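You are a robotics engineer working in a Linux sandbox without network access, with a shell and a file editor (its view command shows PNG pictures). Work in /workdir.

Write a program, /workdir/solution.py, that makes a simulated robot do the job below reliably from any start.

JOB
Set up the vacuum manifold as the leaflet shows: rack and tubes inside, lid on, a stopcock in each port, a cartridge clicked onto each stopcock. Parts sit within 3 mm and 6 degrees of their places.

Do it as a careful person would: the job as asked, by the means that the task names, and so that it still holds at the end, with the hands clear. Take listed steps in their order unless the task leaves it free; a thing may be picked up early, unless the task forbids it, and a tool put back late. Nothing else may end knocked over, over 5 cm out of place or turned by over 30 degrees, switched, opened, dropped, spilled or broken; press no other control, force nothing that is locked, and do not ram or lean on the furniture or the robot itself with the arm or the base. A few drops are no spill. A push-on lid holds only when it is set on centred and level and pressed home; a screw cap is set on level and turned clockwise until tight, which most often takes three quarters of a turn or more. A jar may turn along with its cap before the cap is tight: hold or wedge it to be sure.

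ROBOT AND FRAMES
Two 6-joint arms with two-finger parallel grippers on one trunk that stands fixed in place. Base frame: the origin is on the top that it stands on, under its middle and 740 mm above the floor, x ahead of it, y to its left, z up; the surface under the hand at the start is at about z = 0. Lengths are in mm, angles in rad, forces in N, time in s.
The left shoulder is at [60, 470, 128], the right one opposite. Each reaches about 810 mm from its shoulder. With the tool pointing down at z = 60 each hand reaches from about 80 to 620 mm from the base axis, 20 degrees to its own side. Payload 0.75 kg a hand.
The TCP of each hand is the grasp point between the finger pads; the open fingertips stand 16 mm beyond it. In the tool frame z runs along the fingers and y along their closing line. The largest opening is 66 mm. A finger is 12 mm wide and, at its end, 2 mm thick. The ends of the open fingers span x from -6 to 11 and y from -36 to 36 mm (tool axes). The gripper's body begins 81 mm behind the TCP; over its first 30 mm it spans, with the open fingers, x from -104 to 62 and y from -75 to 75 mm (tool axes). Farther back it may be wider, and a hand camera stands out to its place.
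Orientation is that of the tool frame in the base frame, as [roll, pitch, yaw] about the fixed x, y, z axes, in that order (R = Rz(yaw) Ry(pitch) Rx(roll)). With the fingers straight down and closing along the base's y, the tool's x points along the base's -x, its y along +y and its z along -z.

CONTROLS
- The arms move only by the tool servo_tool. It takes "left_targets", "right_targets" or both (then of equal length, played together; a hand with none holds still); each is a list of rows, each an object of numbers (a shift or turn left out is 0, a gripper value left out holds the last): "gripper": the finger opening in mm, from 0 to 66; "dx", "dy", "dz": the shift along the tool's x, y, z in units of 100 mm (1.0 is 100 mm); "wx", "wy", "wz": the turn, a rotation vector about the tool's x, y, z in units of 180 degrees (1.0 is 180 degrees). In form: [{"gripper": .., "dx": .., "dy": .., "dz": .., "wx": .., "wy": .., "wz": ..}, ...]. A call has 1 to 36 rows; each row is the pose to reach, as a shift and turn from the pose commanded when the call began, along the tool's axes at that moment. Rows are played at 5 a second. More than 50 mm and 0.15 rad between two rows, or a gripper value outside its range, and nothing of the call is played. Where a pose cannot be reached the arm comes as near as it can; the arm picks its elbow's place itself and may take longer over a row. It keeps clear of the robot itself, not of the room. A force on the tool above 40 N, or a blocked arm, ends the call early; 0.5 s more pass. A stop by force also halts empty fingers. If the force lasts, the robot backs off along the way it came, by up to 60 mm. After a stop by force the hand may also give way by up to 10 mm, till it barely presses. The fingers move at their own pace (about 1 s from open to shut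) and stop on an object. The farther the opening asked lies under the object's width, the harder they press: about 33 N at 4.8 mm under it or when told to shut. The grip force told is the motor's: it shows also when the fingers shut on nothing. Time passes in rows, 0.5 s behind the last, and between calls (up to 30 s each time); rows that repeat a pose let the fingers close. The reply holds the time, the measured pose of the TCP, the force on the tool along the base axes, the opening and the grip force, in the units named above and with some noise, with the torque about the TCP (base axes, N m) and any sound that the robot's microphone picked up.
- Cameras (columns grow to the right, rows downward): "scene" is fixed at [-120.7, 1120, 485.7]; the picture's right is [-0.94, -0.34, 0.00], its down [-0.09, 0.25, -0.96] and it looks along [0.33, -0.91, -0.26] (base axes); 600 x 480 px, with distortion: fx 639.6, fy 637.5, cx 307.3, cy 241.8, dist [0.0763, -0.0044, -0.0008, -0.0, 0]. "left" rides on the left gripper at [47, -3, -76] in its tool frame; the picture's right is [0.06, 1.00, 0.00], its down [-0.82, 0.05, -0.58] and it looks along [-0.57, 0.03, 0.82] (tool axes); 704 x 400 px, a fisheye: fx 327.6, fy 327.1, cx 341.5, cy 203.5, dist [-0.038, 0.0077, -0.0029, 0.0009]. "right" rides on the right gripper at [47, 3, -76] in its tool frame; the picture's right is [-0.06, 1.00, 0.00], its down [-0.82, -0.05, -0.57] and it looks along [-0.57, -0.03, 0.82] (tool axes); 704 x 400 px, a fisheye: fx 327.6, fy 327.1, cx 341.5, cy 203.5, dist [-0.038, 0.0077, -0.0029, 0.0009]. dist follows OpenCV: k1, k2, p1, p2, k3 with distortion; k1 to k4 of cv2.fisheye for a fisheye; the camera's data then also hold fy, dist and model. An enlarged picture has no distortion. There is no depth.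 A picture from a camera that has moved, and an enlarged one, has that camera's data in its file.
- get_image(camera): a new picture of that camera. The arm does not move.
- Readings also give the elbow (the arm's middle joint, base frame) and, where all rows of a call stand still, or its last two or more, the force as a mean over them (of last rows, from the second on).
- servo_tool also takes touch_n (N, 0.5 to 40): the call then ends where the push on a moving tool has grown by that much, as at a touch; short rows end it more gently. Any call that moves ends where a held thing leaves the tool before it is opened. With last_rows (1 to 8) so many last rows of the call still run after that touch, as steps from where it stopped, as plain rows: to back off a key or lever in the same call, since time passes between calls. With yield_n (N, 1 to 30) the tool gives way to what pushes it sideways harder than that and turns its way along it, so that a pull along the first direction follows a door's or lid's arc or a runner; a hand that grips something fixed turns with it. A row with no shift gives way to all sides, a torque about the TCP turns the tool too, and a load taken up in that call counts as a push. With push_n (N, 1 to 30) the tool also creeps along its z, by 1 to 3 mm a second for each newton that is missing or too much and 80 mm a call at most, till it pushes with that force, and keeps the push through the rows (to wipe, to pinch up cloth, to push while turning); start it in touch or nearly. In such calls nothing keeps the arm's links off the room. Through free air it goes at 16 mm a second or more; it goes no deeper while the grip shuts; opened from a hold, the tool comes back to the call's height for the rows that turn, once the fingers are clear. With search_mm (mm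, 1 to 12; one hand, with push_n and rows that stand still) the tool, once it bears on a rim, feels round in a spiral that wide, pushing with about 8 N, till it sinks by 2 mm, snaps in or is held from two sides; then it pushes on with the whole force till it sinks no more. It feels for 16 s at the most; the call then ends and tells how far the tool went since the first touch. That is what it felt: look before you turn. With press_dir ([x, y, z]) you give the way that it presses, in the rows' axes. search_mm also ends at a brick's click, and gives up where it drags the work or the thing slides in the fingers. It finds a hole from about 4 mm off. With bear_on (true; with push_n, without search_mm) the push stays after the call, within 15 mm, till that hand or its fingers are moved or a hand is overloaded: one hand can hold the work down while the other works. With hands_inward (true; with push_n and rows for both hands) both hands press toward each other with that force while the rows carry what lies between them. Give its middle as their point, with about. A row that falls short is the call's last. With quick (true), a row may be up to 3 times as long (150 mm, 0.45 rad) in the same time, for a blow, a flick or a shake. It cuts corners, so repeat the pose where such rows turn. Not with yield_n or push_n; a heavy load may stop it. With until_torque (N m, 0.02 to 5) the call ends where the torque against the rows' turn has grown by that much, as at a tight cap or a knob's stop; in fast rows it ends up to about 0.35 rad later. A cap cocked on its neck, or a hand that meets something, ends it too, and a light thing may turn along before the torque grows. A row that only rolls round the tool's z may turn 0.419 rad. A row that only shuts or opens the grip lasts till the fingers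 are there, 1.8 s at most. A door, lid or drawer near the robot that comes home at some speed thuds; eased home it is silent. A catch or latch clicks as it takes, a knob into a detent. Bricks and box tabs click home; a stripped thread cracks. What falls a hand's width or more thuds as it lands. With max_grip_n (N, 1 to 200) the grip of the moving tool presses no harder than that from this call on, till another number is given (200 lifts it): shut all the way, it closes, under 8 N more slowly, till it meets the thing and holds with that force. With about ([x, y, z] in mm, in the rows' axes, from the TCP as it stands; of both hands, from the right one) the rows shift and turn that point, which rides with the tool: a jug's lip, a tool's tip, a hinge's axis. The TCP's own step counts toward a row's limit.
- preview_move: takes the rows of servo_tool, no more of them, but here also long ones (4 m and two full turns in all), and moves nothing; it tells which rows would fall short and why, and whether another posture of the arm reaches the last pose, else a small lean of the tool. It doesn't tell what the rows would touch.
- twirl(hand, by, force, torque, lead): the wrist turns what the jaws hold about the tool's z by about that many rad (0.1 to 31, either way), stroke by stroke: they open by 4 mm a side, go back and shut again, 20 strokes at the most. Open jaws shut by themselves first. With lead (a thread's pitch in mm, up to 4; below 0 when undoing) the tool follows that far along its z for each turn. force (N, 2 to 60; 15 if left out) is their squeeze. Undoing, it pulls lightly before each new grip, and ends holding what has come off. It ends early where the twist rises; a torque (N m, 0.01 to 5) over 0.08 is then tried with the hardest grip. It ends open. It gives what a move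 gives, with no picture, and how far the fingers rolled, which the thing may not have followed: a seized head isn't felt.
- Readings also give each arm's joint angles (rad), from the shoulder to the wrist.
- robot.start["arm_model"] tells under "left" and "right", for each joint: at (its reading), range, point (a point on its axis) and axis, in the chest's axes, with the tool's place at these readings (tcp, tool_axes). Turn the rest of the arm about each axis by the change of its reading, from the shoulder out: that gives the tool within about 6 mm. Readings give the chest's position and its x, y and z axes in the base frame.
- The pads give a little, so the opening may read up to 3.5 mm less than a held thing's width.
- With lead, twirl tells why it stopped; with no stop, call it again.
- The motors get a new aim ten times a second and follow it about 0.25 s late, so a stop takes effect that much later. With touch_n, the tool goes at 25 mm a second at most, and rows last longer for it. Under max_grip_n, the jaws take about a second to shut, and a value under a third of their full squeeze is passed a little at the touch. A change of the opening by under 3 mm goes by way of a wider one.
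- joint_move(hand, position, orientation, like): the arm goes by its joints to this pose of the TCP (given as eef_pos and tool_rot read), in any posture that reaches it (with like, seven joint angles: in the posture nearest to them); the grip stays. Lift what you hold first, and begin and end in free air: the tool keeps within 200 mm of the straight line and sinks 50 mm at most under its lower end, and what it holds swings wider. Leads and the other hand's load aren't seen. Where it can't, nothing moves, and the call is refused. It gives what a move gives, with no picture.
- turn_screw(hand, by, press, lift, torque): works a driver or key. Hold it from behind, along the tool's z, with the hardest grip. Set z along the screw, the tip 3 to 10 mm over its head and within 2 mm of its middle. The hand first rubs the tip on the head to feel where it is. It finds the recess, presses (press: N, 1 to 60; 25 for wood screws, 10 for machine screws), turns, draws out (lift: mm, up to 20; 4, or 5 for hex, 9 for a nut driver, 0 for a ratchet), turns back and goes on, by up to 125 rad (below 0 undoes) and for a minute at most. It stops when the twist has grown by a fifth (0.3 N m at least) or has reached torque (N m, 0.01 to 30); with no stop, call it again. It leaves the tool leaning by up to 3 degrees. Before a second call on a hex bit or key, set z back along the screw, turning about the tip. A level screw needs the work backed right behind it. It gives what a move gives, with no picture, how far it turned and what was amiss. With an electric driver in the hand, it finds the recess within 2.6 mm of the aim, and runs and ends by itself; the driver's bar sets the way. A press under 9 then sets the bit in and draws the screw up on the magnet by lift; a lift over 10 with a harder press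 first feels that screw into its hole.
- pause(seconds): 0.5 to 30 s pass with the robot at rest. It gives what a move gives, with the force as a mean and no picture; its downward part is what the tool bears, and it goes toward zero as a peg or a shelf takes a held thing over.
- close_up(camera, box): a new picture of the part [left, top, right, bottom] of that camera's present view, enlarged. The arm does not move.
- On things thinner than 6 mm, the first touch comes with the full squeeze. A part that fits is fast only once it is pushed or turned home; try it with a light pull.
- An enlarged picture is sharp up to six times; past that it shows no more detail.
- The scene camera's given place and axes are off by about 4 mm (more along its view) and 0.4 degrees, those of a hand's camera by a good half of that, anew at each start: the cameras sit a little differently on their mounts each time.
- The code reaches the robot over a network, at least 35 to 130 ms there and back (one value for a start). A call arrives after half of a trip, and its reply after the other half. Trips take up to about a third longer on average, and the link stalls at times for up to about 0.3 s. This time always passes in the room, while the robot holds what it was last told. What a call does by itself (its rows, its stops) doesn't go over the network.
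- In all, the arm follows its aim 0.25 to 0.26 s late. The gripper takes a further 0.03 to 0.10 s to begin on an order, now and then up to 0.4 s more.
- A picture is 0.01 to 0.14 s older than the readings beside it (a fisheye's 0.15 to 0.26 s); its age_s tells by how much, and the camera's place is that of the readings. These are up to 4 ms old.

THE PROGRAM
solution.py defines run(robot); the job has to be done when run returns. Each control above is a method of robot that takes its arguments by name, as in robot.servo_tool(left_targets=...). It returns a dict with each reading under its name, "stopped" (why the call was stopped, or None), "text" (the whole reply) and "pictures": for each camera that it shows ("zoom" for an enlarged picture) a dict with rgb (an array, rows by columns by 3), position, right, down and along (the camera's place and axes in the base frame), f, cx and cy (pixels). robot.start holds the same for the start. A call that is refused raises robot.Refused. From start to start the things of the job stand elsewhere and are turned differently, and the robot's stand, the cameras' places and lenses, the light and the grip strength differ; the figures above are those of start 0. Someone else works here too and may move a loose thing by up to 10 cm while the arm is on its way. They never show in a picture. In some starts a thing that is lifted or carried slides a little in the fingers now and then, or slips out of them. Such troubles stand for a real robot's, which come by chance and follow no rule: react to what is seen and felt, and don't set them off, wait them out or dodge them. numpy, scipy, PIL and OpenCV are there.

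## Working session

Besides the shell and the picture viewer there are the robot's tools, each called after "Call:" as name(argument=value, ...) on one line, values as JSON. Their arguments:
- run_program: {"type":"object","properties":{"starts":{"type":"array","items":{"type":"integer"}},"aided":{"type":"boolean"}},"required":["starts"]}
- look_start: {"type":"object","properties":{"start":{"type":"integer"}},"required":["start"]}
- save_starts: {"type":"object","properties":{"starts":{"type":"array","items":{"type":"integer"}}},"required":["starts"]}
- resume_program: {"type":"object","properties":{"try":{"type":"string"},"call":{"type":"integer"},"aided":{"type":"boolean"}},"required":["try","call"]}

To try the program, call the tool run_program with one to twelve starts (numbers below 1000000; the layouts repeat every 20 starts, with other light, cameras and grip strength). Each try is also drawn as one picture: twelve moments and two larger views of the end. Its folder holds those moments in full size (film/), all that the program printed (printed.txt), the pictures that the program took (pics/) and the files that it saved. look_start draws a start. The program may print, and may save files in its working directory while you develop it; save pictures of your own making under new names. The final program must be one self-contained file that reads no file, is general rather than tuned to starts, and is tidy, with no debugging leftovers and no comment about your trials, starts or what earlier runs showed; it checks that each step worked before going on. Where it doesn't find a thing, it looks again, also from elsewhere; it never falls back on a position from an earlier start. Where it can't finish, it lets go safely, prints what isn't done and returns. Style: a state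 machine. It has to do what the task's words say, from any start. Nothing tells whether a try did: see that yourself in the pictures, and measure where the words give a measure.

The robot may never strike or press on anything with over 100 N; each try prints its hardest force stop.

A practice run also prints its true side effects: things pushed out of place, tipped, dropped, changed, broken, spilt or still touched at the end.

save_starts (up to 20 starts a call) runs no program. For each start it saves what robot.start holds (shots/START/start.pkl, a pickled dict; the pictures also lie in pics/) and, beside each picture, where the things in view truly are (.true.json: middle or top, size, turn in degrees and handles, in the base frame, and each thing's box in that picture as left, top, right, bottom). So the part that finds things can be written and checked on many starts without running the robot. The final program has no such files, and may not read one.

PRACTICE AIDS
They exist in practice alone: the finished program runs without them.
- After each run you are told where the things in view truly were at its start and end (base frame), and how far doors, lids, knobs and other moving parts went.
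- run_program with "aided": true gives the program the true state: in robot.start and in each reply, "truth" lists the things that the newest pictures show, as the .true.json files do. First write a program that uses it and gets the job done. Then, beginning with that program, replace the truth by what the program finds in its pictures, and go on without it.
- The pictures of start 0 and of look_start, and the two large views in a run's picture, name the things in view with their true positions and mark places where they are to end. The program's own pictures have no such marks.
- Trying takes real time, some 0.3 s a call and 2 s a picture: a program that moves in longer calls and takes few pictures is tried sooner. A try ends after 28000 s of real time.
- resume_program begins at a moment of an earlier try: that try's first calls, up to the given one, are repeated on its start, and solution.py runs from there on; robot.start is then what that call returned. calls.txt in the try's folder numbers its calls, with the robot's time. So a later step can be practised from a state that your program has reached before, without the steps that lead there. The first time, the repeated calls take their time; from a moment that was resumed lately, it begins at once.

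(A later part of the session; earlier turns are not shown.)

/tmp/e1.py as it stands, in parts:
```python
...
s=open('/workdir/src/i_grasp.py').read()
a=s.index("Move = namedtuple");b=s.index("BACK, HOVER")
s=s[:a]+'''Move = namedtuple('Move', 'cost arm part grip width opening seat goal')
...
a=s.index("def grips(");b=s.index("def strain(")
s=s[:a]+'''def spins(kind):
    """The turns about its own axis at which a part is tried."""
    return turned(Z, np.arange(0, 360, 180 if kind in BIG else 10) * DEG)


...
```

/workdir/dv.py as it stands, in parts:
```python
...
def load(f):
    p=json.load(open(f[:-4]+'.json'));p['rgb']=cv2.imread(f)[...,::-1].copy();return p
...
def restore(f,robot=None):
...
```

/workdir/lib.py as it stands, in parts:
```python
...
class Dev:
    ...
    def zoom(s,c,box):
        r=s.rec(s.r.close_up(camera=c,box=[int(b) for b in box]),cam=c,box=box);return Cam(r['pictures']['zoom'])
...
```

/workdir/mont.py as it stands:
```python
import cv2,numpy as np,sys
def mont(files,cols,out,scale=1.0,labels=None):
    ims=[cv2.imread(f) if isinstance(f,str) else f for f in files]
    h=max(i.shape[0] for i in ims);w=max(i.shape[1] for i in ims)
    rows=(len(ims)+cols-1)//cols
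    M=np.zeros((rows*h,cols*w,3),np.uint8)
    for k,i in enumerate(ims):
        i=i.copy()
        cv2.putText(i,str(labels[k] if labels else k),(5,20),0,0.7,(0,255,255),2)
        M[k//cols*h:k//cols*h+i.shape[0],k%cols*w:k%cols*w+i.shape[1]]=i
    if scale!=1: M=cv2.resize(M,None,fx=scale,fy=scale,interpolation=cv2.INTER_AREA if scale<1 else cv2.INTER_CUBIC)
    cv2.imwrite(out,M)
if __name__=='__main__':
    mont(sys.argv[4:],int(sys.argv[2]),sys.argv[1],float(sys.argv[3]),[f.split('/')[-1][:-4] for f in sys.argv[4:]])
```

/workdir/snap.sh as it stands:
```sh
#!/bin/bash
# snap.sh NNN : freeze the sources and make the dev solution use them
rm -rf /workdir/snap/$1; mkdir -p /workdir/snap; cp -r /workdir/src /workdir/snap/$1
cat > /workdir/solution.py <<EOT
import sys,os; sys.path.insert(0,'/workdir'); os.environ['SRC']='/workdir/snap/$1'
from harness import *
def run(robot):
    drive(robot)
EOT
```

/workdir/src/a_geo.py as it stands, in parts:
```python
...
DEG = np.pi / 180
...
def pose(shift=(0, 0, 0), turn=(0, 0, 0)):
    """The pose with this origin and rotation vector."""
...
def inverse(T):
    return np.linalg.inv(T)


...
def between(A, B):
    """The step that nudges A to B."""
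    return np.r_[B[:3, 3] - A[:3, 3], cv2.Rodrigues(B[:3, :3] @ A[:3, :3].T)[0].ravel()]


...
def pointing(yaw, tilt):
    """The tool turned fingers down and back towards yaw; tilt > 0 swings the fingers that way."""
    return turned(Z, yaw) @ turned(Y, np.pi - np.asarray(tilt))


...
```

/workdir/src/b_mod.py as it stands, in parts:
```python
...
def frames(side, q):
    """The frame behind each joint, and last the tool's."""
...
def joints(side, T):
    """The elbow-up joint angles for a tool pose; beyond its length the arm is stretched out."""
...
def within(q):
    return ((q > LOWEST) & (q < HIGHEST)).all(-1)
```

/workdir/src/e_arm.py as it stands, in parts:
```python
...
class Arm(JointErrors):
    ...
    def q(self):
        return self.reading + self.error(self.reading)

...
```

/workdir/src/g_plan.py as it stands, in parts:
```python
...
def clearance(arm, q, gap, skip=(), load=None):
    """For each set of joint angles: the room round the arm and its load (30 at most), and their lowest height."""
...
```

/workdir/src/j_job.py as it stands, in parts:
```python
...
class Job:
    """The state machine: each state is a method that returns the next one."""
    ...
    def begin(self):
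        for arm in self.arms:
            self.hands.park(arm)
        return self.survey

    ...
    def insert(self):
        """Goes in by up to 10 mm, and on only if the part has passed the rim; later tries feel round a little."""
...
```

```bash
cd /workdir; ls runs/038_start202 runs/038_start202/film; ls runs/038_start202/pics | tail -4; cat > endview.py <<'EOT'
import sys,glob,cv2,numpy as np
ims=[]
for r in sys.argv[1:]:
    fs=sorted(glob.glob(f'runs/{r}/pics/*zoom*.png'),key=lambda f:int(f.split('/')[-1].split('_')[0]))[-2:]
    for f in fs:
        im=cv2.resize(cv2.imread(f),(400,400),interpolation=cv2.INTER_AREA);cv2.putText(im,r[-3:]+' '+f.split('/')[-1][:4],(5,20),0,.6,(0,255,255),2);ims.append(im)
while len(ims)%4: ims.append(ims[0]*0)
cv2.imwrite('v/a.png',np.vstack([np.hstack(ims[i:i+4]) for i in range(0,len(ims),4)]))
EOT
python endview.py 038_start200 038_start201 038_start202 038_start203 038_start215 038_start216 038_start217 038_start219
```

```text
runs/038_start202:
calls.txt
film
film.png
pics
printed.txt
solution.py

runs/038_start202/film:
00_0s.png
01_43s.png
02_99s.png
03_157s.png
04_251s.png
05_361s.png
06_569s.png
07_786s.png
08_973s.png
09_1143s.png
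10_1413s.png
11_1610s.png
834_zoom.json
834_zoom.png
836_zoom.json
836_zoom.png
```

View /workdir/v/a.png

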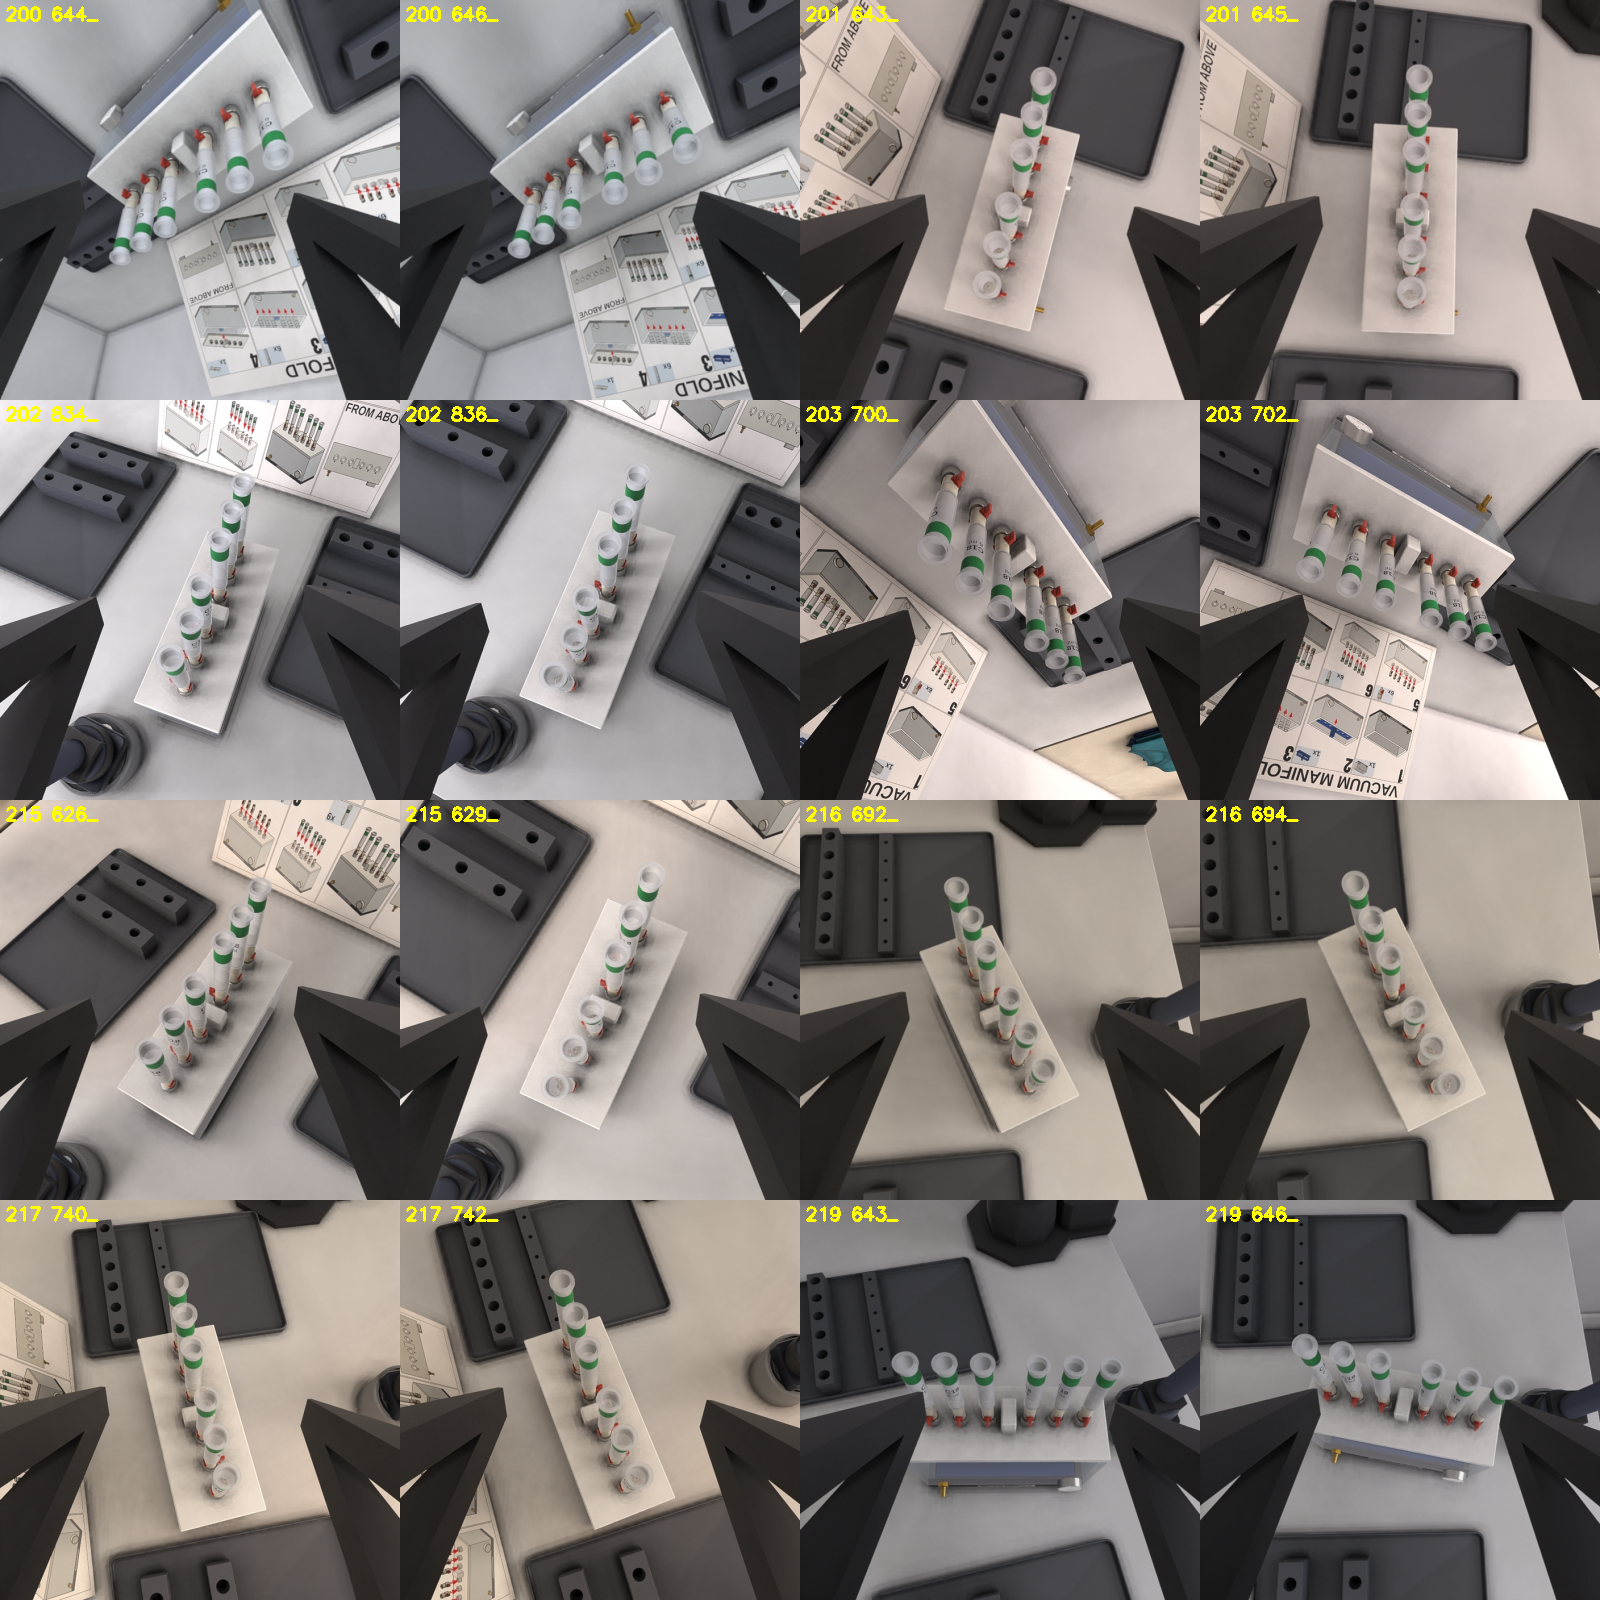

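```bash
cd /workdir && cat runs/038_start202/printed.txt | head -30; sed -n 1,3p runs/038_start202/calls.txt; awk '{print $4}' runs/038_start202/calls.txt | sort | uniq -c; grep -n joint_move runs/038_start202/calls.txt; cat see.py; cat > q.py <<'EOT'
import glob,json,numpy as np
for f in sorted(glob.glob('runs/038_start202/pics/*zoom.json'),key=lambda f:int(f.split('/')[-1].split('_')[0])):
    d=json.load(open(f));n=int(f.split('/')[-1].split('_')[0])
    if 280<n<640: print(n,np.round(d['position']).astype(int),end='; ')
EOT
python q.py
```

```text
grasp: the fingers did not get round the stopcock
grasp: the fingers did not get round the stopcock
grasp: the fingers did not get round the stopcock
grasp: the fingers did not get round the stopcock
the stopcock did not go in
grasp: the fingers did not get round the stopcock
grasp: the fingers did not get round the stopcock
grasp: the fingers missed the stopcock
lift: the right arm stopped: stopped in row 3 (right hand): the held thing left the tool; the commanded pose is now the measured one
miss: the stopcock did not show where it was
grasp: the fingers did not get round the stopcock
miss: the stopcock did not show where it was
miss: the stopcock did not show where it was
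1 0.8 s joint_move
2 3.0 s servo_tool
3 3.8 s joint_move
    238 close_up
      3 joint_move
    535 servo_tool
1:1 0.8 s joint_move
3:3 3.8 s joint_move
405:405 849.2 s joint_move
from harness import *
def see(run,ii,cols=3,k=.85,raw=False):
    fs=[]
    for i in ii:
        job,a,p,pic=shot(run,i);w=job.world
        if not raw: w.update(pic)
        f=f'/tmp/o{len(fs):02d}.png';cv2.imwrite(f,draw(p['rgb'],pic,w,k));fs.append(f)
    mont(fs,cols,'v/a.png',1,[str(i) for i in ii])
if __name__=='__main__':
    ii=[int(x) for x in sys.argv[2].split(',')];see(sys.argv[1],ii,min(len(ii),3 if len(ii)<7 else 4),.85 if len(ii)<7 else .64,len(sys.argv)>3)
281 [237 -72 181]; 285 [237 -72 181]; 288 [237 -71 225]; 291 [ 141 -104  373]; 294 [ 106 -101  365]; 297 [ 242 -321  187]; 300 [ 242 -323  140]; 304 [ 242 -322  160]; 306 [306 -14 334]; 308 [234 -12 324]; 311 [233 -72 250]; 313 [233 -73 244]; 318 [233 -74 226]; 321 [233 -74 270]; 324 [  82 -284  164]; 327 [ 105 -291  126]; 333 [ 230 -368  262]; 336 [ 405 -436  186]; 339 [ 402 -437  142]; 344 [  81 -265  184]; 347 [  81 -264  140]; 352 [  50 -240  166]; 355 [  62 -246  123]; 361 [380 -65 184]; 364 [384 -62 141]; 368 [387 -63 157]; 370 [ 264 -110  277]; 372 [ 266 -110  271]; 377 [ 268 -110  246]; 381 [ 268 -107  296]; 384 [ 199 -252  178]; 387 [ 189 -257  134]; 391 [ 181 -260  160]; 394 [201 -22 273]; 397 [201 -23 263]; 404 [203 -23 247]; 406 [203 -23 264]; 411 [203 -24 243]; 414 [194 -15 290]; 417 [   5 -294  126]; 421 [  28 -301   87]; 426 [   5 -295  126]; 429 [  27 -306   88]; 434 [   6 -304  127]; 437 [  29 -314   89]; 444 [  38 -300  151]; 447 [  54 -313  110]; 457 [ 111 -311  240]; 460 [ 291 -242  188]; 463 [ 290 -240  143]; 469 [ 433 -106  168]; 472 [440 -99 121]; 476 [446 -95 141]; 478 [199 -48 272]; 480 [197 -50 263];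 485 [195 -51 245]; 488 [198 -53 288]; 491 [ 376 -250  193]; 492 [ 376 -250  193]; 495 [ 319 -240  267]; 499 [ 313 -329  169]; 502 [ 320 -307  130]; 506 [ 324 -297  153]; 508 [ 384 -284   76]; 510 [ 383 -284   67]; 515 [ 384 -284   47]; 519 [ 391 -322   70]; 522 [ 384 -224  192]; 525 [ 384 -226  147]; 529 [ 385 -224  167]; 531 [258 -64 278]; 533 [258 -63 271]; 538 [258 -62 248]; 541 [260 -62 292]; 546 [ 412 -432  178]; 547 [ 412 -432  178]; 549 [ 403 -383  243]; 552 [ 478 -574  149]; 555 [ 474 -563  106]; 559 [ 473 -556  126]; 561 [  74 -120  255]; 563 [  71 -120  246]; 568 [  72 -120  226]; 571 [  33 -140  236]; 575 [ 141 -327  170]; 578 [ 145 -333  125]; 582 [ 147 -337  146]; 584 [132  60 110]; 588 [127  58 136]; 592 [155 160 149]; 595 [159 150 106]; 599 [161 141 127]; 602 [211  49 103]; 606 [223  42 130]; 610 [195  79 166]; 613 [176  80 124]; 617 [164  80 150]; 619 [ 267 -208   72]; 621 [ 266 -209   61]; 626 [ 265 -208   42]; 629 [ 225 -202   63]; 634 [ 409 -227  194]; 637 [ 409 -226  148]; 
```

```bash
cd /workdir && cat > picsee.py <<'EOT'
import sys,glob,cv2,numpy as np
r=sys.argv[1];ims=[]
for n in sys.argv[2].split(','):
    im=cv2.resize(cv2.imread(glob.glob(f'runs/{r}/pics/{int(n):03d}_zoom.png')[0]),(400,400),interpolation=cv2.INTER_AREA);cv2.putText(im,n,(5,20),0,.6,(0,255,255),2);ims.append(im)
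while len(ims)%4: ims.append(ims[0]*0)
cv2.imwrite('v/a.png',np.vstack([np.hstack(ims[i:i+4]) for i in range(0,len(ims),4)]))
EOT
python picsee.py 038_start202 324,327,336,339,344,347,352,355,384,387,417,421,426,429,444,447
```

```text
(no output)
```

View /workdir/v/a.png

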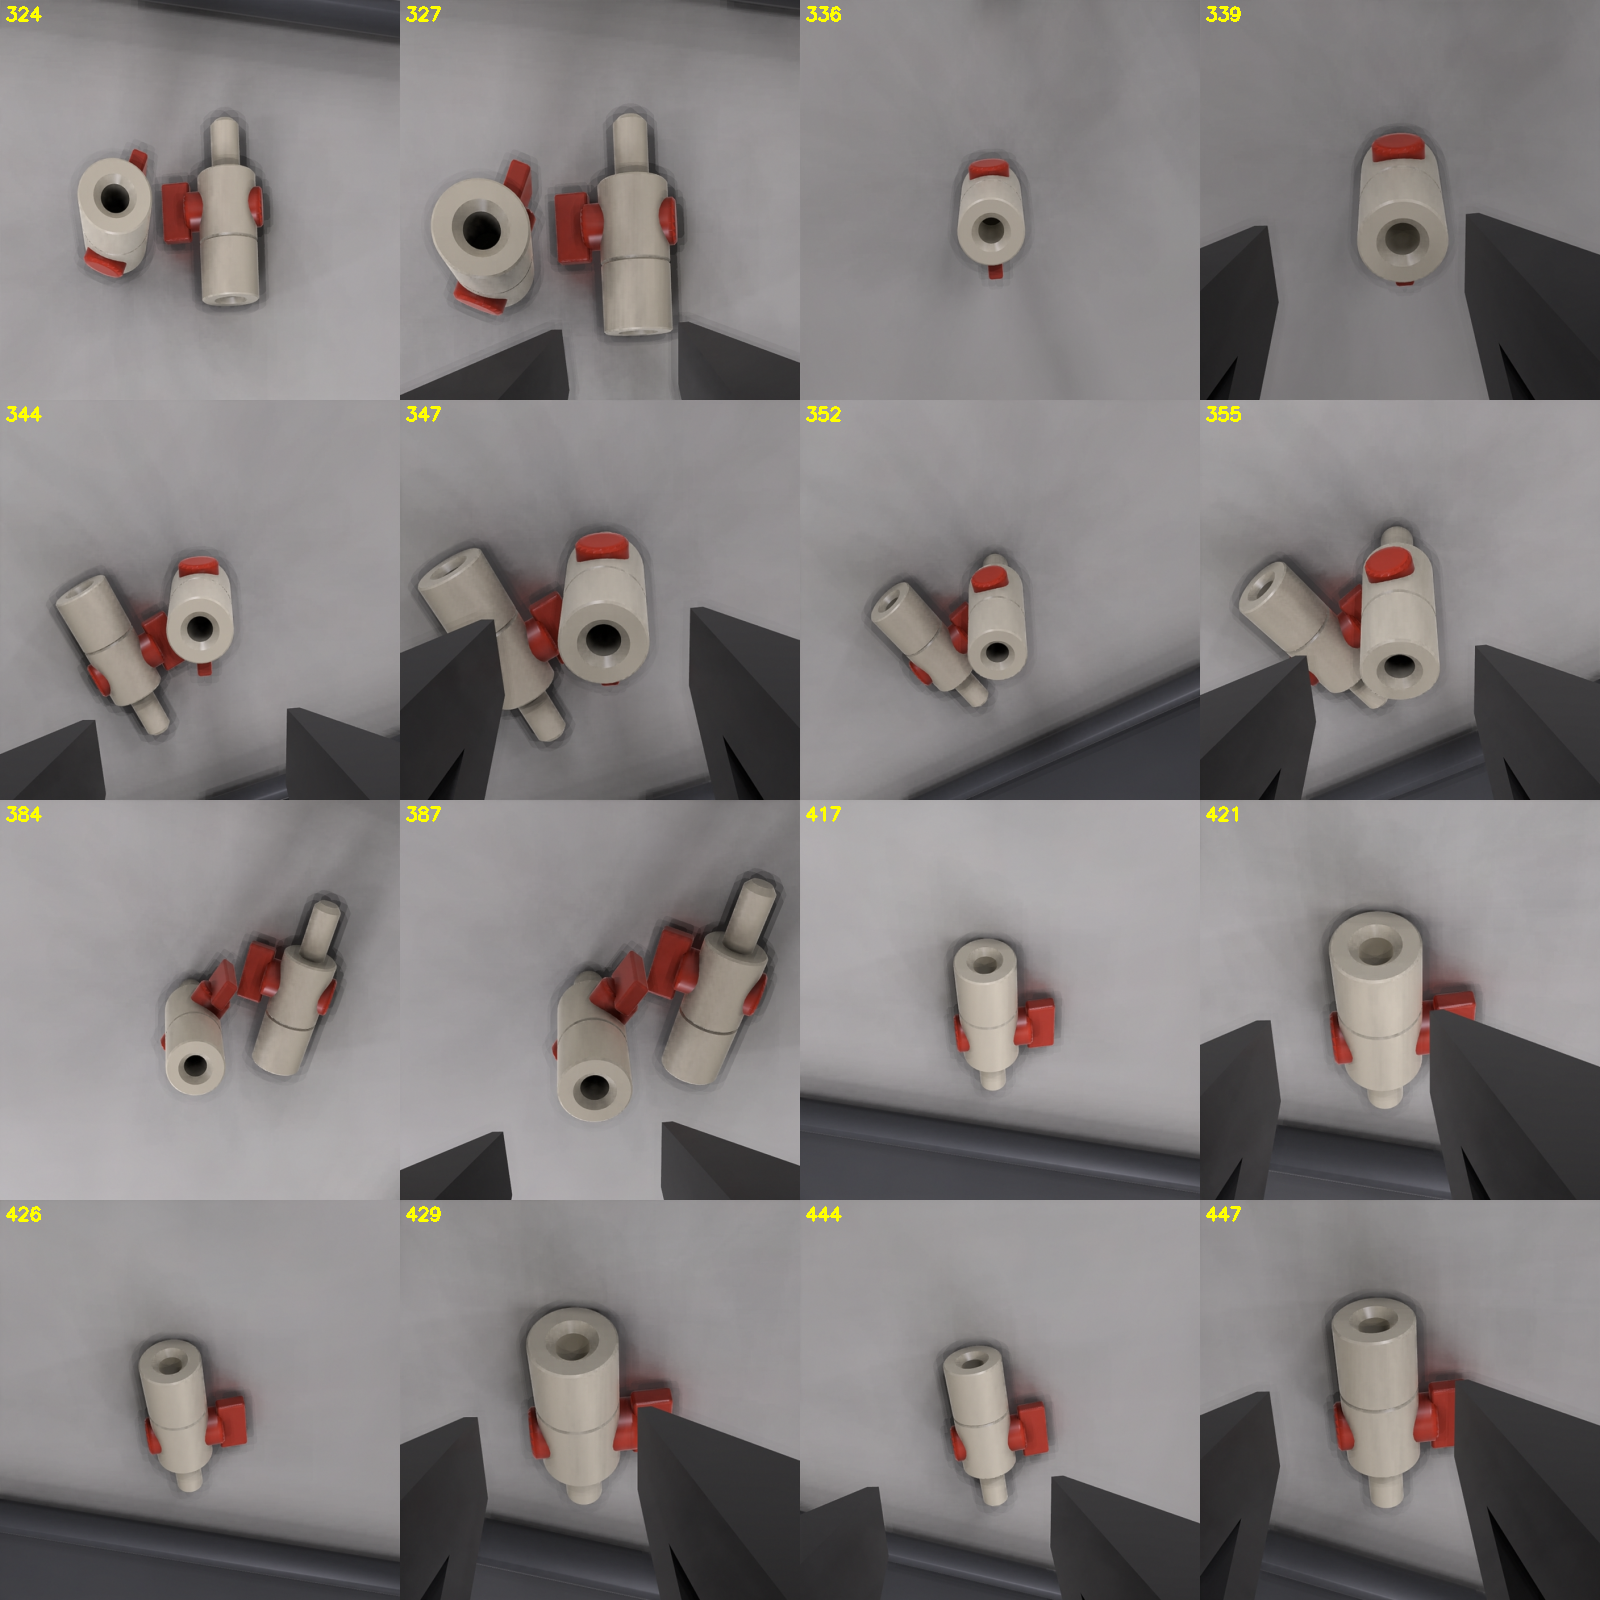

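```bash
cd /workdir && cp solution.py good_038.py && ./snap.sh 039
```

```text
(no output)
```

Call:
run_program(starts=[202], aided=true)

```text
start 202: the program ran to its end; ended at 914 s after 399 calls; force stops 0; side effects: none; picture: runs/039_start202/film.png
truly, at the start (base frame, mm): vacuum tank middle [190.0, -66.0, 61.0], turned -174.0 degrees; collection rack middle [250.0, 270.0, 52.0], turned -90.0 degrees; collection tube middle [365.0, 332.0, 49.0], turned -90.0 degrees; collection tube middle [365.0, 270.0, 49.0], turned -90.0 degrees; collection tube middle [365.0, 208.0, 49.0], turned -90.0 degrees; collection tube middle [450.0, 332.0, 49.0], turned -90.0 degrees; collection tube middle [450.0, 270.0, 49.0], turned -90.0 degrees; collection tube middle [450.0, 208.0, 49.0], turned -90.0 degrees; manifold lid middle [245.0, -280.0, 24.0], turned -90.0 degrees; stopcock middle [482.0, -42.0, 19.0], turned 29.0 degrees; stopcock middle [420.0, -30.0, 19.0], turned 145.0 degrees; stopcock middle [138.0, -303.0, 5.0], turned -85.0 degrees; stopcock middle [131.0, -284.0, 19.0], turned 72.0 degrees; stopcock middle [332.0, -249.0, 23.0], turned -17.0 degrees; stopcock middle [447.0, -467.0, 19.0], turned 56.0 degrees; extraction cartridge middle [416.0, 39.0, 9.0], turned -5.0 degrees
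truly, at the end (base frame, mm): vacuum tank middle [190.0, -66.0, 61.0], turned -174.0 degrees; collection rack middle [191.0, -76.0, 63.0], turned 6.0 degrees; collection tube middle [242.0, -71.0, 64.0], turned -95.0 degrees; collection tube middle [109.0, -84.0, 64.0], turned 116.0 degrees; collection tube middle [273.0, -68.0, 64.0], turned -104.0 degrees; collection tube middle [140.0, -82.0, 64.0], turned -95.0 degrees; collection tube middle [170.0, -79.0, 64.0], turned -95.0 degrees; collection tube middle [213.0, -75.0, 64.0], turned -94.0 degrees; manifold lid middle [191.0, -75.0, 134.0], turned 6.0 degrees; stopcock middle [482.0, -42.0, 19.0], turned 29.0 degrees; stopcock middle [148.0, 105.0, 5.0], turned 60.0 degrees; stopcock middle [138.0, -303.0, 5.0], turned -85.0 degrees; stopcock middle [131.0, -284.0, 19.0], turned 72.0 degrees; stopcock middle [332.0, -249.0, 23.0], turned -17.0 degrees; stopcock middle [447.0, -467.0, 19.0], turned 56.0 degrees; extraction cartridge middle [416.0, 39.0, 9.0], turned -5.0 degrees
cpu 67 [1, 6, 1, 0, 0] troubles 17
```

```bash
cd /workdir && grep -v "TEXT.*head pan" runs/039_start202/log.txt | awk '/== lid/{f=1} f' | cut -c1-220 | head -120
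```

```text
c220 p74 465s choose == lid at (244.5 -279.4 24.0) right cost 2.3 tilt 0 seat (0.0 0.0 114.0) 
c220 p74 479s approach (1.3 -0.0 68.4)(0.2 0.1 0.1) gap 41.8 lid+9 rack+6 stopc+8
c225 p75 482s close_in (1.1 0.8 25.5)(0.0 0.1 0.1) gap 41.8 lid+9 rack+6
c227 p76 486s grasp (0.4 0.1 0.4)(-0.1 -0.0 0.3) gap 31.7 
c229 p76 490s lift (0.7 0.2 0.6)(-0.1 0.0 0.2) gap 31.7 lid*+9 rack+6 tube+7 tube+10 stopc+8 stopc+7
c231 p77 501s carry (0.9 -0.3 23.4)(0.3 -0.1 0.1) lid*+8 tank+6 tube+9 tube+6 rack+8 lid*+8 tube+10 tube+9 tube+9 rack+6 lid*+8
c237 p80 503s align (0.8 -0.5 16.6)(0.0 0.0 0.1) lid*+8
c239 p81 510s insert (-0.2 0.2 -0.3)(0.3 -0.0 -0.1) 
c241 p81 514s press (-0.2 -0.9 -0.6)(0.2 0.0 -0.1) lid*+8
c244 p82 518s release (-0.1 0.3 -0.8)(0.1 0.1 -0.1) 
c246 p82 518s check (0.3 -0.3 -0.6)(-0.0 -0.0 -0.1) lid+9
c247 p83 518s choose == stopcock at (136.4 -304.2 5.2) right cost 14.4 tilt 45 seat (-82.0 0.0 18.8) 
c247 p83 527s approach (2.8 0.8 71.2)(-1.7 1.2 1.6) gap 17.4 stopc+9 stopc+8
c251 p84 529s close_in (1.2 1.6 34.4)(-0.6 0.3 0.1) gap 17.4 stopc+8 stopc+8
!! grasp: the fingers did not get round the stopcock
c253 p85 531s grasp (0.9 0.0 34.0)(-0.5 0.3 0.2) gap 17.4 
c254 p85 531s recover 
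c254 p85 531s search 
c254 p85 531s choose == stopcock at (333.2 -247.2 22.3) right cost 2.3 tilt 0 seat (82.0 0.0 18.8) 
c254 p85 541s approach (-7.3 -18.4 92.6)(-0.5 -0.2 -1.5) gap 22.5 stopc+8
c258 p86 545s close_in (-6.0 -20.7 48.1)(0.0 -0.3 0.2) gap 22.5 stopc+9
!! grasp: the fingers did not get round the stopcock
c260 p87 551s grasp (-5.2 -19.8 24.3)(-0.0 -0.3 0.0) gap 22.5 
c261 p87 554s recover 
c262 p87 554s search 
c262 p87 554s choose == stopcock at (130.7 -283.8 17.7) right cost 3.6 tilt 15 seat (82.0 0.0 18.8) 
c262 p87 563s approach (25.4 -6.3 86.7)(0.3 -0.0 0.4) gap 22.5 stopc+8 stopc+9
c266 p88 567s close_in (25.5 -6.1 42.7)(0.4 -0.2 0.1) gap 22.5 stopc+8 stopc+7
!! grasp: the fingers did not get round the stopcock
c268 p89 573s grasp (24.2 -5.8 18.2)(0.1 -0.2 0.2) gap 22.5 
c269 p89 576s recover 
c270 p89 576s search 
c270 p89 576s choose == stopcock at (130.7 -283.8 18.1) right cost 3.6 tilt 15 seat (82.0 0.0 18.8) 
c270 p89 586s approach (-13.0 -19.9 89.3)(-0.2 -0.3 0.1) gap 22.0 stopc+9 stopc+8
c274 p90 589s close_in (-11.8 -18.9 44.7)(-0.2 -0.5 -0.0) gap 22.0 stopc+9 stopc+9
!! grasp: the fingers did not get round the stopcock
c276 p91 594s grasp (-12.6 -19.5 20.1)(-0.3 -0.5 0.0) gap 22.0 
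c277 p91 598s recover 
c278 p91 598s search 
c278 p91 598s choose == stopcock at (130.7 -283.9 18.1) right cost 3.7 tilt 45 seat (82.0 0.0 18.8) 
c278 p91 607s approach (-1.0 -7.1 99.2)(0.2 0.1 0.4) gap 23.1 stopc+7 stopc+8
c282 p92 611s close_in (-0.9 -7.4 55.5)(0.3 -0.1 0.7) gap 23.1 stopc+8 stopc+8
!! grasp: the fingers did not get round the stopcock
c284 p93 617s grasp (-1.4 -7.9 29.6)(0.3 -0.1 0.8) gap 23.1 
c285 p93 620s recover 
c286 p93 620s search 
c286 p93 620s choose == stopcock at (422.2 -30.4 15.1) right cost 3.3 tilt 0 seat (82.0 0.0 18.8) 
c286 p93 630s approach (-8.5 -15.0 83.1)(0.0 -0.6 -0.2) gap 22.9 stopc+8 cartr+6
c290 p94 634s close_in (-8.1 -17.8 41.1)(-0.1 -0.5 0.0) gap 22.9 stopc+9
!! grasp: the fingers did not get round the stopcock
c292 p95 639s grasp (-7.1 -16.3 19.5)(-0.3 0.1 0.3) gap 22.8 
c293 p95 642s recover 
c294 p95 642s search 
c294 p95 642s choose == stopcock at (130.7 -283.9 18.2) right cost 3.7 tilt 15 seat (52.0 0.0 18.8) 
c294 p95 651s approach (24.3 -3.7 86.4)(0.5 -0.1 0.1) gap 22.1 stopc+8 stopc+9
c298 p96 655s close_in (25.6 -3.5 40.3)(0.5 -0.1 -0.3) gap 22.1 stopc+9 stopc+10
!! grasp: the fingers did not get round the stopcock
c300 p97 660s grasp (25.0 -4.7 15.3)(0.3 0.1 -0.3) gap 22.1 
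c301 p97 664s recover 
c302 p97 664s search 
c302 p97 664s choose == stopcock at (420.0 -31.3 18.3) right cost 2.9 tilt 15 seat (82.0 0.0 18.8) 
c302 p97 673s approach (-9.6 -11.5 92.0)(-0.3 -0.5 0.2) gap 65.4 stopc-2(c0.2l0.0s10) stopc+8 cartr+6 cartr+8 stopc-1(c0.0l0.0s1) stopc+8 stopc+8
!! miss: the stopcock did not show where it was
c306 p99 675s miss cartr+8 stopc+8 stopc-1(c0.0l0.0s3) stopc+8
c308 p100 675s recover 
c308 p100 675s search 
c308 p100 675s choose == stopcock at (446.2 -27.2 5.4) left cost 17.3 tilt 75 seat (128.9 107.0 9.5) RELAY 
c308 p100 689s approach (2.6 -2.8 74.9)(3.6 5.0 -1.8) gap 22.3 stopc+9 stopc+8
c313 p101 692s close_in (0.3 -0.8 28.2)(0.4 0.3 0.1) gap 22.3 stopc+9
c315 p102 697s grasp (-1.0 -0.1 0.1)(-0.1 -0.2 0.2) gap 10.7 
c317 p102 701s lift (-0.8 0.1 0.2)(-0.3 -0.4 0.0) gap 10.7 stopc*+8
c319 p103 708s carry (0.4 1.3 18.9)(-0.2 0.3 -0.0) stopc*+8
c322 p104 711s lay (0.7 1.5 -1.3)(0.2 -0.0 0.1) 
c323 p104 716s release (0.8 1.3 -1.1)(0.2 -0.0 0.1) 
c325 p104 716s check (1.3 5.5 -4.3)(-3.1 1.0 -0.7) stopc+8
c326 p105 716s choose == stopcock at (147.8 106.0 4.7) right cost 8.5 tilt 75 seat (-82.0 0.0 18.8) 
c326 p105 733s approach (23.5 -9.4 86.7)(-0.4 0.1 0.3) gap 21.7 stopc+8
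c331 p106 737s close_in (20.4 -11.4 36.4)(0.8 -0.0 -0.1) gap 21.7 stopc+8
!! grasp: the fingers did not get round the stopcock
c333 p107 742s grasp (21.2 -10.9 11.5)(0.5 -0.1 -0.2) gap 21.7 
c334 p107 746s recover 
c335 p107 746s search 
c335 p107 746s choose == stopcock at (148.4 105.3 5.2) right cost 12.3 tilt 60 seat (-22.0 0.0 18.8) 
c335 p107 753s approach (23.9 -8.6 78.1)(-0.1 0.0 -0.5) gap 22.4 stopc+8
c339 p108 756s close_in (22.1 -8.1 30.9)(0.1 -0.1 -0.6) gap 22.4 stopc+8
!! grasp: the fingers did not get round the stopcock
c341 p109 761s grasp (24.7 -8.6 9.6)(-0.3 0.1 -0.1) gap 22.4 
c342 p109 764s recover 
c343 p109 764s search 
c343 p109 764s choose == stopcock at (148.3 105.3 5.1) right cost 9.1 tilt 60 seat (-22.0 0.0 18.8) 
c343 p109 776s approach (-21.7 7.8 76.3)(0.0 0.0 -0.3) gap 22.9 stopc+8
c347 p110 779s close_in (-22.2 10.9 31.3)(-0.3 0.1 -0.5) gap 22.9 stopc+8
!! grasp: the fingers did not get round the stopcock
c349 p111 784s grasp (-20.9 8.8 6.3)(-0.1 0.2 -0.6) gap 22.9 
c350 p111 787s recover 
c351 p111 787s search 
c351 p111 787s choose == stopcock at (148.4 105.0 5.4) right cost 7.9 tilt 60 seat (-82.0 0.0 18.8) 
c351 p111 799s approach (23.7 -9.6 78.4)(0.1 0.3 -0.3) gap 22.0 stopc+8
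c355 p112 802s close_in (22.6 -8.6 31.3)(0.3 0.3 -0.4) gap 22.0 stopc+8
!! grasp: the fingers did not get round the stopcock
c357 p113 806s grasp (22.9 -6.7 8.7)(-0.4 0.1 -0.1) gap 22.0 
c358 p113 810s recover 
c359 p113 810s search 
c359 p113 810s choose == stopcock at (148.4 105.0 5.5) right cost 14.4 tilt 75 seat (-82.0 0.0 18.8) 
c359 p113 817s approach (19.5 -8.8 82.5)(0.1 -0.0 -0.1) gap 22.6 stopc+8
c363 p114 820s close_in (19.0 -9.1 36.6)(0.8 -0.1 -0.1) gap 22.6 stopc+8
!! grasp: the fingers did not get round the stopcock
c365 p115 825s grasp (19.0 -10.1 11.4)(0.4 0.0 0.0) gap 22.6 
c366 p115 828s recover 
c367 p115 828s search 
c367 p115 828s choose == stopcock at (148.3 105.1 5.4) right cost 9.7 tilt 60 seat (-22.0 0.0 18.8) 
c367 p115 840s approach (-20.6 9.8 78.1)(-0.3 -0.2 -0.4) gap 22.8 stopc+8
c371 p116 843s close_in (-22.1 7.2 33.6)(0.3 -0.2 -0.1) gap 22.8 stopc+9
!! grasp: the fingers did not get round the stopcock
c373 p117 848s grasp (-22.2 7.7 8.9)(0.1 -0.1 -0.0) gap 22.8 
c374 p117 851s recover 
c375 p117 851s search 
c375 p117 851s choose == stopcock at (148.3 105.0 5.4) right cost 16.3 tilt 60 seat (-22.0 0.0 18.8) 
c375 p117 863s approach (22.2 -8.6 76.3)(0.1 0.2 -0.5) gap 22.1 stopc+8
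c379 p118 866s close_in (21.8 -5.4 31.3)(-0.0 0.2 -0.4) gap 22.1 stopc+8
```

```bash
cd /workdir && grep -n "TEXT" runs/039_start202/log.txt | head; grep -h "TEXT" runs/0*/log.txt | sed 's/TEXT [0-9]*//; s/[-0-9.]\+/N/g' | sort | uniq -c | sort -rn | head -20; cat dv.py | head -60; cat > q.py <<'EOT'
from harness import *
np.set_printoptions(precision=3,suppress=True,linewidth=150)
for c in (247,251,253,254,258,260):
    job,name,n=restore(f'runs/039_start202/st/c{c:04d}.pkl',None);a=job.arms[1]
    print(c,name,'read',a.reading,'cmd',a.command,'\n   ',frames('right',a.reading)[6][:3,3],frames('right',a.command)[6][:3,3],a.angles, clearance(a,a.q[None],a.gap))
EOT
SRC=/workdir/snap/039 python q.py
```

```text
   1956      head pan, tilt: [N, N]
    139      heard: snap
     36      stops so far: N, the hardest at N N
     24      head pan, tilt: [N, N] | heard: snap
     11      stops so far: N, the hardest at N N | stopped in row N (right hand): the force on the tool passed its limit at N N (the readings are from after the stop); the commanded pose is now the measured one
      1      stops so far: N, the hardest at N N | stopped in row N (right hand): the force on the tool passed its limit at N N (the readings are from after the stop); the commanded pose is now the measured on
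      1      stopped in row N (right hand): the held thing left the tool; the commanded pose is now the measured one
      1      heard: thud | stopped in row N (right hand): the held thing left the tool; the commanded pose is now the measured one
      1      head pan, tilt: [N, N] | heard: thud | stopped in row N (right hand): the held thing left the tool; the commanded pose is now the measured one
import json,pickle,glob,sys,time,os
for _f in sorted(glob.glob(os.environ.get('SRC','/workdir/src')+'/[a-y]_*.py')): exec(compile(open(_f).read(),_f,'exec'))
from mont import mont
import lib
np.set_printoptions(precision=2,suppress=True,linewidth=200)
def load(f):
    p=json.load(open(f[:-4]+'.json'));p['rgb']=cv2.imread(f)[...,::-1].copy();return p
def edger(solids,pic,px=5):
    return lambda M: outline(solids,inverse(M)[:3,3],max(px*norm(M[:3,3])/pic.f,.3))
def overlay(rgb,pic,items,k=1.,crop=False,gamma=1):
    img=(255*(rgb[...,::-1]/255.)**gamma).astype(np.uint8);img=cv2.resize(img,None,fx=k,fy=k,interpolation=cv2.INTER_CUBIC if k>1 else cv2.INTER_AREA);al=[]
    for it in items:
        solids,M=it[:2];col=it[2] if len(it)>2 else (0,255,0)
        P=outline(solids,inverse(M)[:3,3],max(5*norm(M[:3,3])/pic.f/k,.2))[0];u=pic.pixels(carry(M,P));u=(u[pic.shows(u)]+.5)*k-.5;al.append(u)
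        for p in u: cv2.circle(img,(int(p[0]*16),int(p[1]*16)),10,col,-1,cv2.LINE_AA,4)
    if crop and len(np.concatenate(al)):
        u=np.concatenate(al);a=np.maximum(u.min(0)-25,0).astype(int);b=(u.max(0)+25).astype(int);img=img[a[1]:b[1],a[0]:b[0]]
    return img
def shape(make,p0,views,iters=4,prior=.05,verbose=False):
    "views: dicts pic,M,S,(M0),(args); joint refinement of shape parameters"
    from scipy.spatial import cKDTree
    p=np.array(p0,float)
    for it in range(iters):
        A=np.eye(len(p))*prior;b=prior*(np.array(p0)-p)
        for v in views:
            pic=v['pic'];mk=lambda p:make(*p,**v.get('args',{}));sol=mk(p);M0=v.get('M0',v['M'])
            F=Fit(pic,edger(sol,pic),v['M'],M0,v['S'],(6,3,2))
            if not F.count: continue
            M=v['M']=F.M;v['fit']=F;eye=inverse(M)[:3,3]
            P,T,S,C=edger(sol,pic)(M);Q=carry(M,P);at=pic.pixels(Q);k=pic.shows(at);P,T,S,C,Q,at=P[k],T[k],S[k],C[k],Q[k],at[k]
            al=unit(pic.pixels(carry(M,P+.1*T))-at);n=al[:,::-1]*[-1,1];n*=np.sign(((pic.pixels(carry(M,P+.1*S))-at)*n).sum(1))[:,None]
            off,st=Fit.peaks(pic,at,al,n,C,8);sg=3 if it<iters-2 else 1.5;w=st/(1+(off/sg)**2)**2;j=w.argmax(1);r=np.arange(len(P));w=w[r,j];e=off[r,j]
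            sl=np.c_[n,-(n*Q[:,:2]).sum(1)/Q[:,2]]*pic.f/Q[:,2:];J=np.c_[sl,np.cross(Q-M[:3,3],sl)];Js=[]
            def cloud(sol):
                E=[x for s in sol for x in s.edges(eye,.25)];return np.concatenate([x[0] for x in E]),np.concatenate([x[1] for x in E])
            for i in range(len(p)):
                pp=p.copy();pp[i]+=.1;Pc,Tc=cloud(mk(pp));jj=cKDTree(Pc).query(P)[1];d=Pc[jj]-P;d-=(d*Tc[jj]).sum(1)[:,None]*Tc[jj];d[norm(d)>.4]=0;d[norm(d)<.006]=0
                Js.append(((d@M[:3,:3].T)*sl).sum(1)/.1)
            Js=np.array(Js).T;W=w*.15;Si=np.linalg.inv(v['S']);Hi=np.linalg.inv((J.T*W)@J+Si);B=(Js.T*W)@J
            A+=(Js.T*W)@Js-B@Hi@B.T;b+=(Js.T*W)@e-B@Hi@((J.T*W)@e-Si@between(M0,M))
        p+=np.linalg.solve(A,b)
        if verbose: print(p)
    return p,np.sqrt(np.diag(np.linalg.inv(A)))
class Fake:
    def __init__(s,st): s.start=pickle.load(open(f'/workdir/shots/{st%20}/start.pkl','rb'))
COL={'tank':(0,255,0),'rack':(0,255,255),'lid':(0,0,255),'tube tray':(255,0,255),'parts tray':(255,255,0),'tube':(0,128,255),'stopcock':(255,0,0),'cartridge':(0,0,255),'leaflet':(0,200,0),'fingertips':(0,255,0)}
def draw(rgb,pic,w,k=1.,gamma=.8,only=None):
    img=(255*(rgb[...,::-1]/255.)**gamma).astype(np.uint8);img=cv2.resize(img,None,fx=k,fy=k,interpolation=cv2.INTER_CUBIC if k>1 else cv2.INTER_AREA)
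    for t in w.things:
        M=t.seen_from(pic.arm.lens)[0]
        if M[2,3]<20 or (only and t.kind not in only) or w.share(pic,t.kind,M,t)==0: continue
        P=w.edges(pic,t.kind,t)(M)[0];u=pic.pixels(carry(M,P));u=(u[pic.shows(u)]+.5)*k-.5
        for p in u[::1 if k>.8 else 2]: cv2.circle(img,(int(p[0]*16),int(p[1]*16)),10,COL[t.kind],-1,cv2.LINE_AA,4)
    return img
import copyreg,os
class Recorder:
    "dev only: saves the world before each picture is used, so that the vision can be replayed offline"
    def __init__(s,h,root=None):
        s.n=0;os.makedirs('st',exist_ok=True);s.root=root or h
        Recorder.me=s
247 approach read [ 1.26   0.188  1.431  0.002  1.523 -1.991] cmd [ 1.258  0.168  1.429  0.003  1.516 -1.992] 
    [186.219 -75.057 197.249] [186.883 -74.983 206.211] [1.258, 0.185, 0.0, 1.436, 0.002, 1.52, -1.993] [[ 27.489 181.187]]
251 close_in read [ 2.222 -0.159  2.55  -0.55   1.326 -0.824] cmd [ 2.213 -0.164  2.544 -0.555  1.329 -0.825] 
    [  62.6 -306.4   66.2] [  63.349 -303.948   68.353] [2.222, -0.157, 0.0, 2.548, -0.55, 1.326, -0.824] [[23.146 52.113]]
253 grasp read [ 2.123 -0.069  2.614 -0.637  1.191 -0.761] cmd [ 2.095 -0.057  2.625 -0.66   1.164 -0.751] 
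    [  87.849 -304.799   38.239] [  93.977 -303.95    33.937] [2.124, -0.075, 0.0, 2.616, -0.635, 1.194, -0.763] [[19.186 24.134]]
254 approach read [ 2.123 -0.073  2.618 -0.636  1.192 -0.762] cmd [ 2.021  0.004  2.671 -0.745  1.063 -0.703] 
    [  88.5 -306.2   38.4] [ 111.931 -305.604   15.364] [2.124, -0.073, 0.0, 2.618, -0.635, 1.192, -0.761] [[17.822 24.285]]
258 close_in read [ 0.738 -0.013  1.918 -0.007  1.231 -0.494] cmd [ 0.696  0.05   1.897 -0.004  1.163 -0.535] 
    [ 312.8 -241.8  130.8] [ 336.896 -239.49   114.961] [0.738, -0.012, 0.0, 1.916, -0.007, 1.232, -0.494] [[ 30.    114.607]]
260 grasp read [ 0.737  0.048  2.002  0.001  1.09  -0.528] cmd [ 0.692  0.117  1.974  0.003  1.022 -0.566] 
    [ 312.156 -240.95    86.484] [ 337.185 -239.537   70.216] [0.738, 0.047, 0.0, 2.004, 0.0, 1.089, -0.527] [[29.269 70.406]]
```

```bash
cd /workdir && cat > solution.py <<'EOT'
import sys,os; sys.path.insert(0,'/workdir'); os.environ['SRC']='/workdir/snap/039'
from harness import *
def run(robot):
    job=Job(robot);job.begin();arm=job.arms[1];job.world.clutter=0
    print({k:v for k,v in robot.start['arm_model']['right'].items()})
    T0=frames('right',arm.command)[6];out=[]
    rng=np.random.default_rng(1)
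    qs=[np.array([2.123,-0.069,2.614,-0.637,1.191,-0.761]),np.array([2.021,0.004,2.671,-0.745,1.063,-0.703])]
    while len(qs)<420:
        a=rng.uniform(-.3,2.6);r=rng.uniform(120,260)
        p=(60+r*np.cos(a),-470+r*np.sin(a),rng.uniform(10,60)) if len(qs)<300 else (rng.uniform(-30,170),rng.uniform(-190,60),rng.uniform(10,200))
        q=joints('right',pose(p)@pointing(rng.uniform(-np.pi,np.pi),rng.uniform(-75,75)*DEG))
        if within(q) and clearance(arm,q[None],22)[0,0]>0: qs.append(q)
    for q in qs:
        path=np.linspace(arm.command,q,4)[1:]
        up=joints('right',pose(120*Z)@frames('right',q)[6])
        path=np.r_[np.linspace(arm.command,up,7)[1:],np.linspace(up,q,7)[1:]]
        steps=[between(np.eye(4),T)/np.repeat([100,np.pi],3) for T in inverse(T0)@frames('right',path)[6]]
        rows=[dict(zip(('dx','dy','dz','wx','wy','wz'),s.tolist())) for s in steps]
        try: r=robot.preview_move(right_targets=rows)
        except robot.Refused as e: r={'text':'REFUSED '+str(e)}
        out.append((q,path,r['text']))
        if len(out)<4: print({k:v for k,v in r.items() if k not in('truth','pictures')})
    pickle.dump(out,open('probe.pkl','wb'))
EOT
```

```text
(no output)
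```

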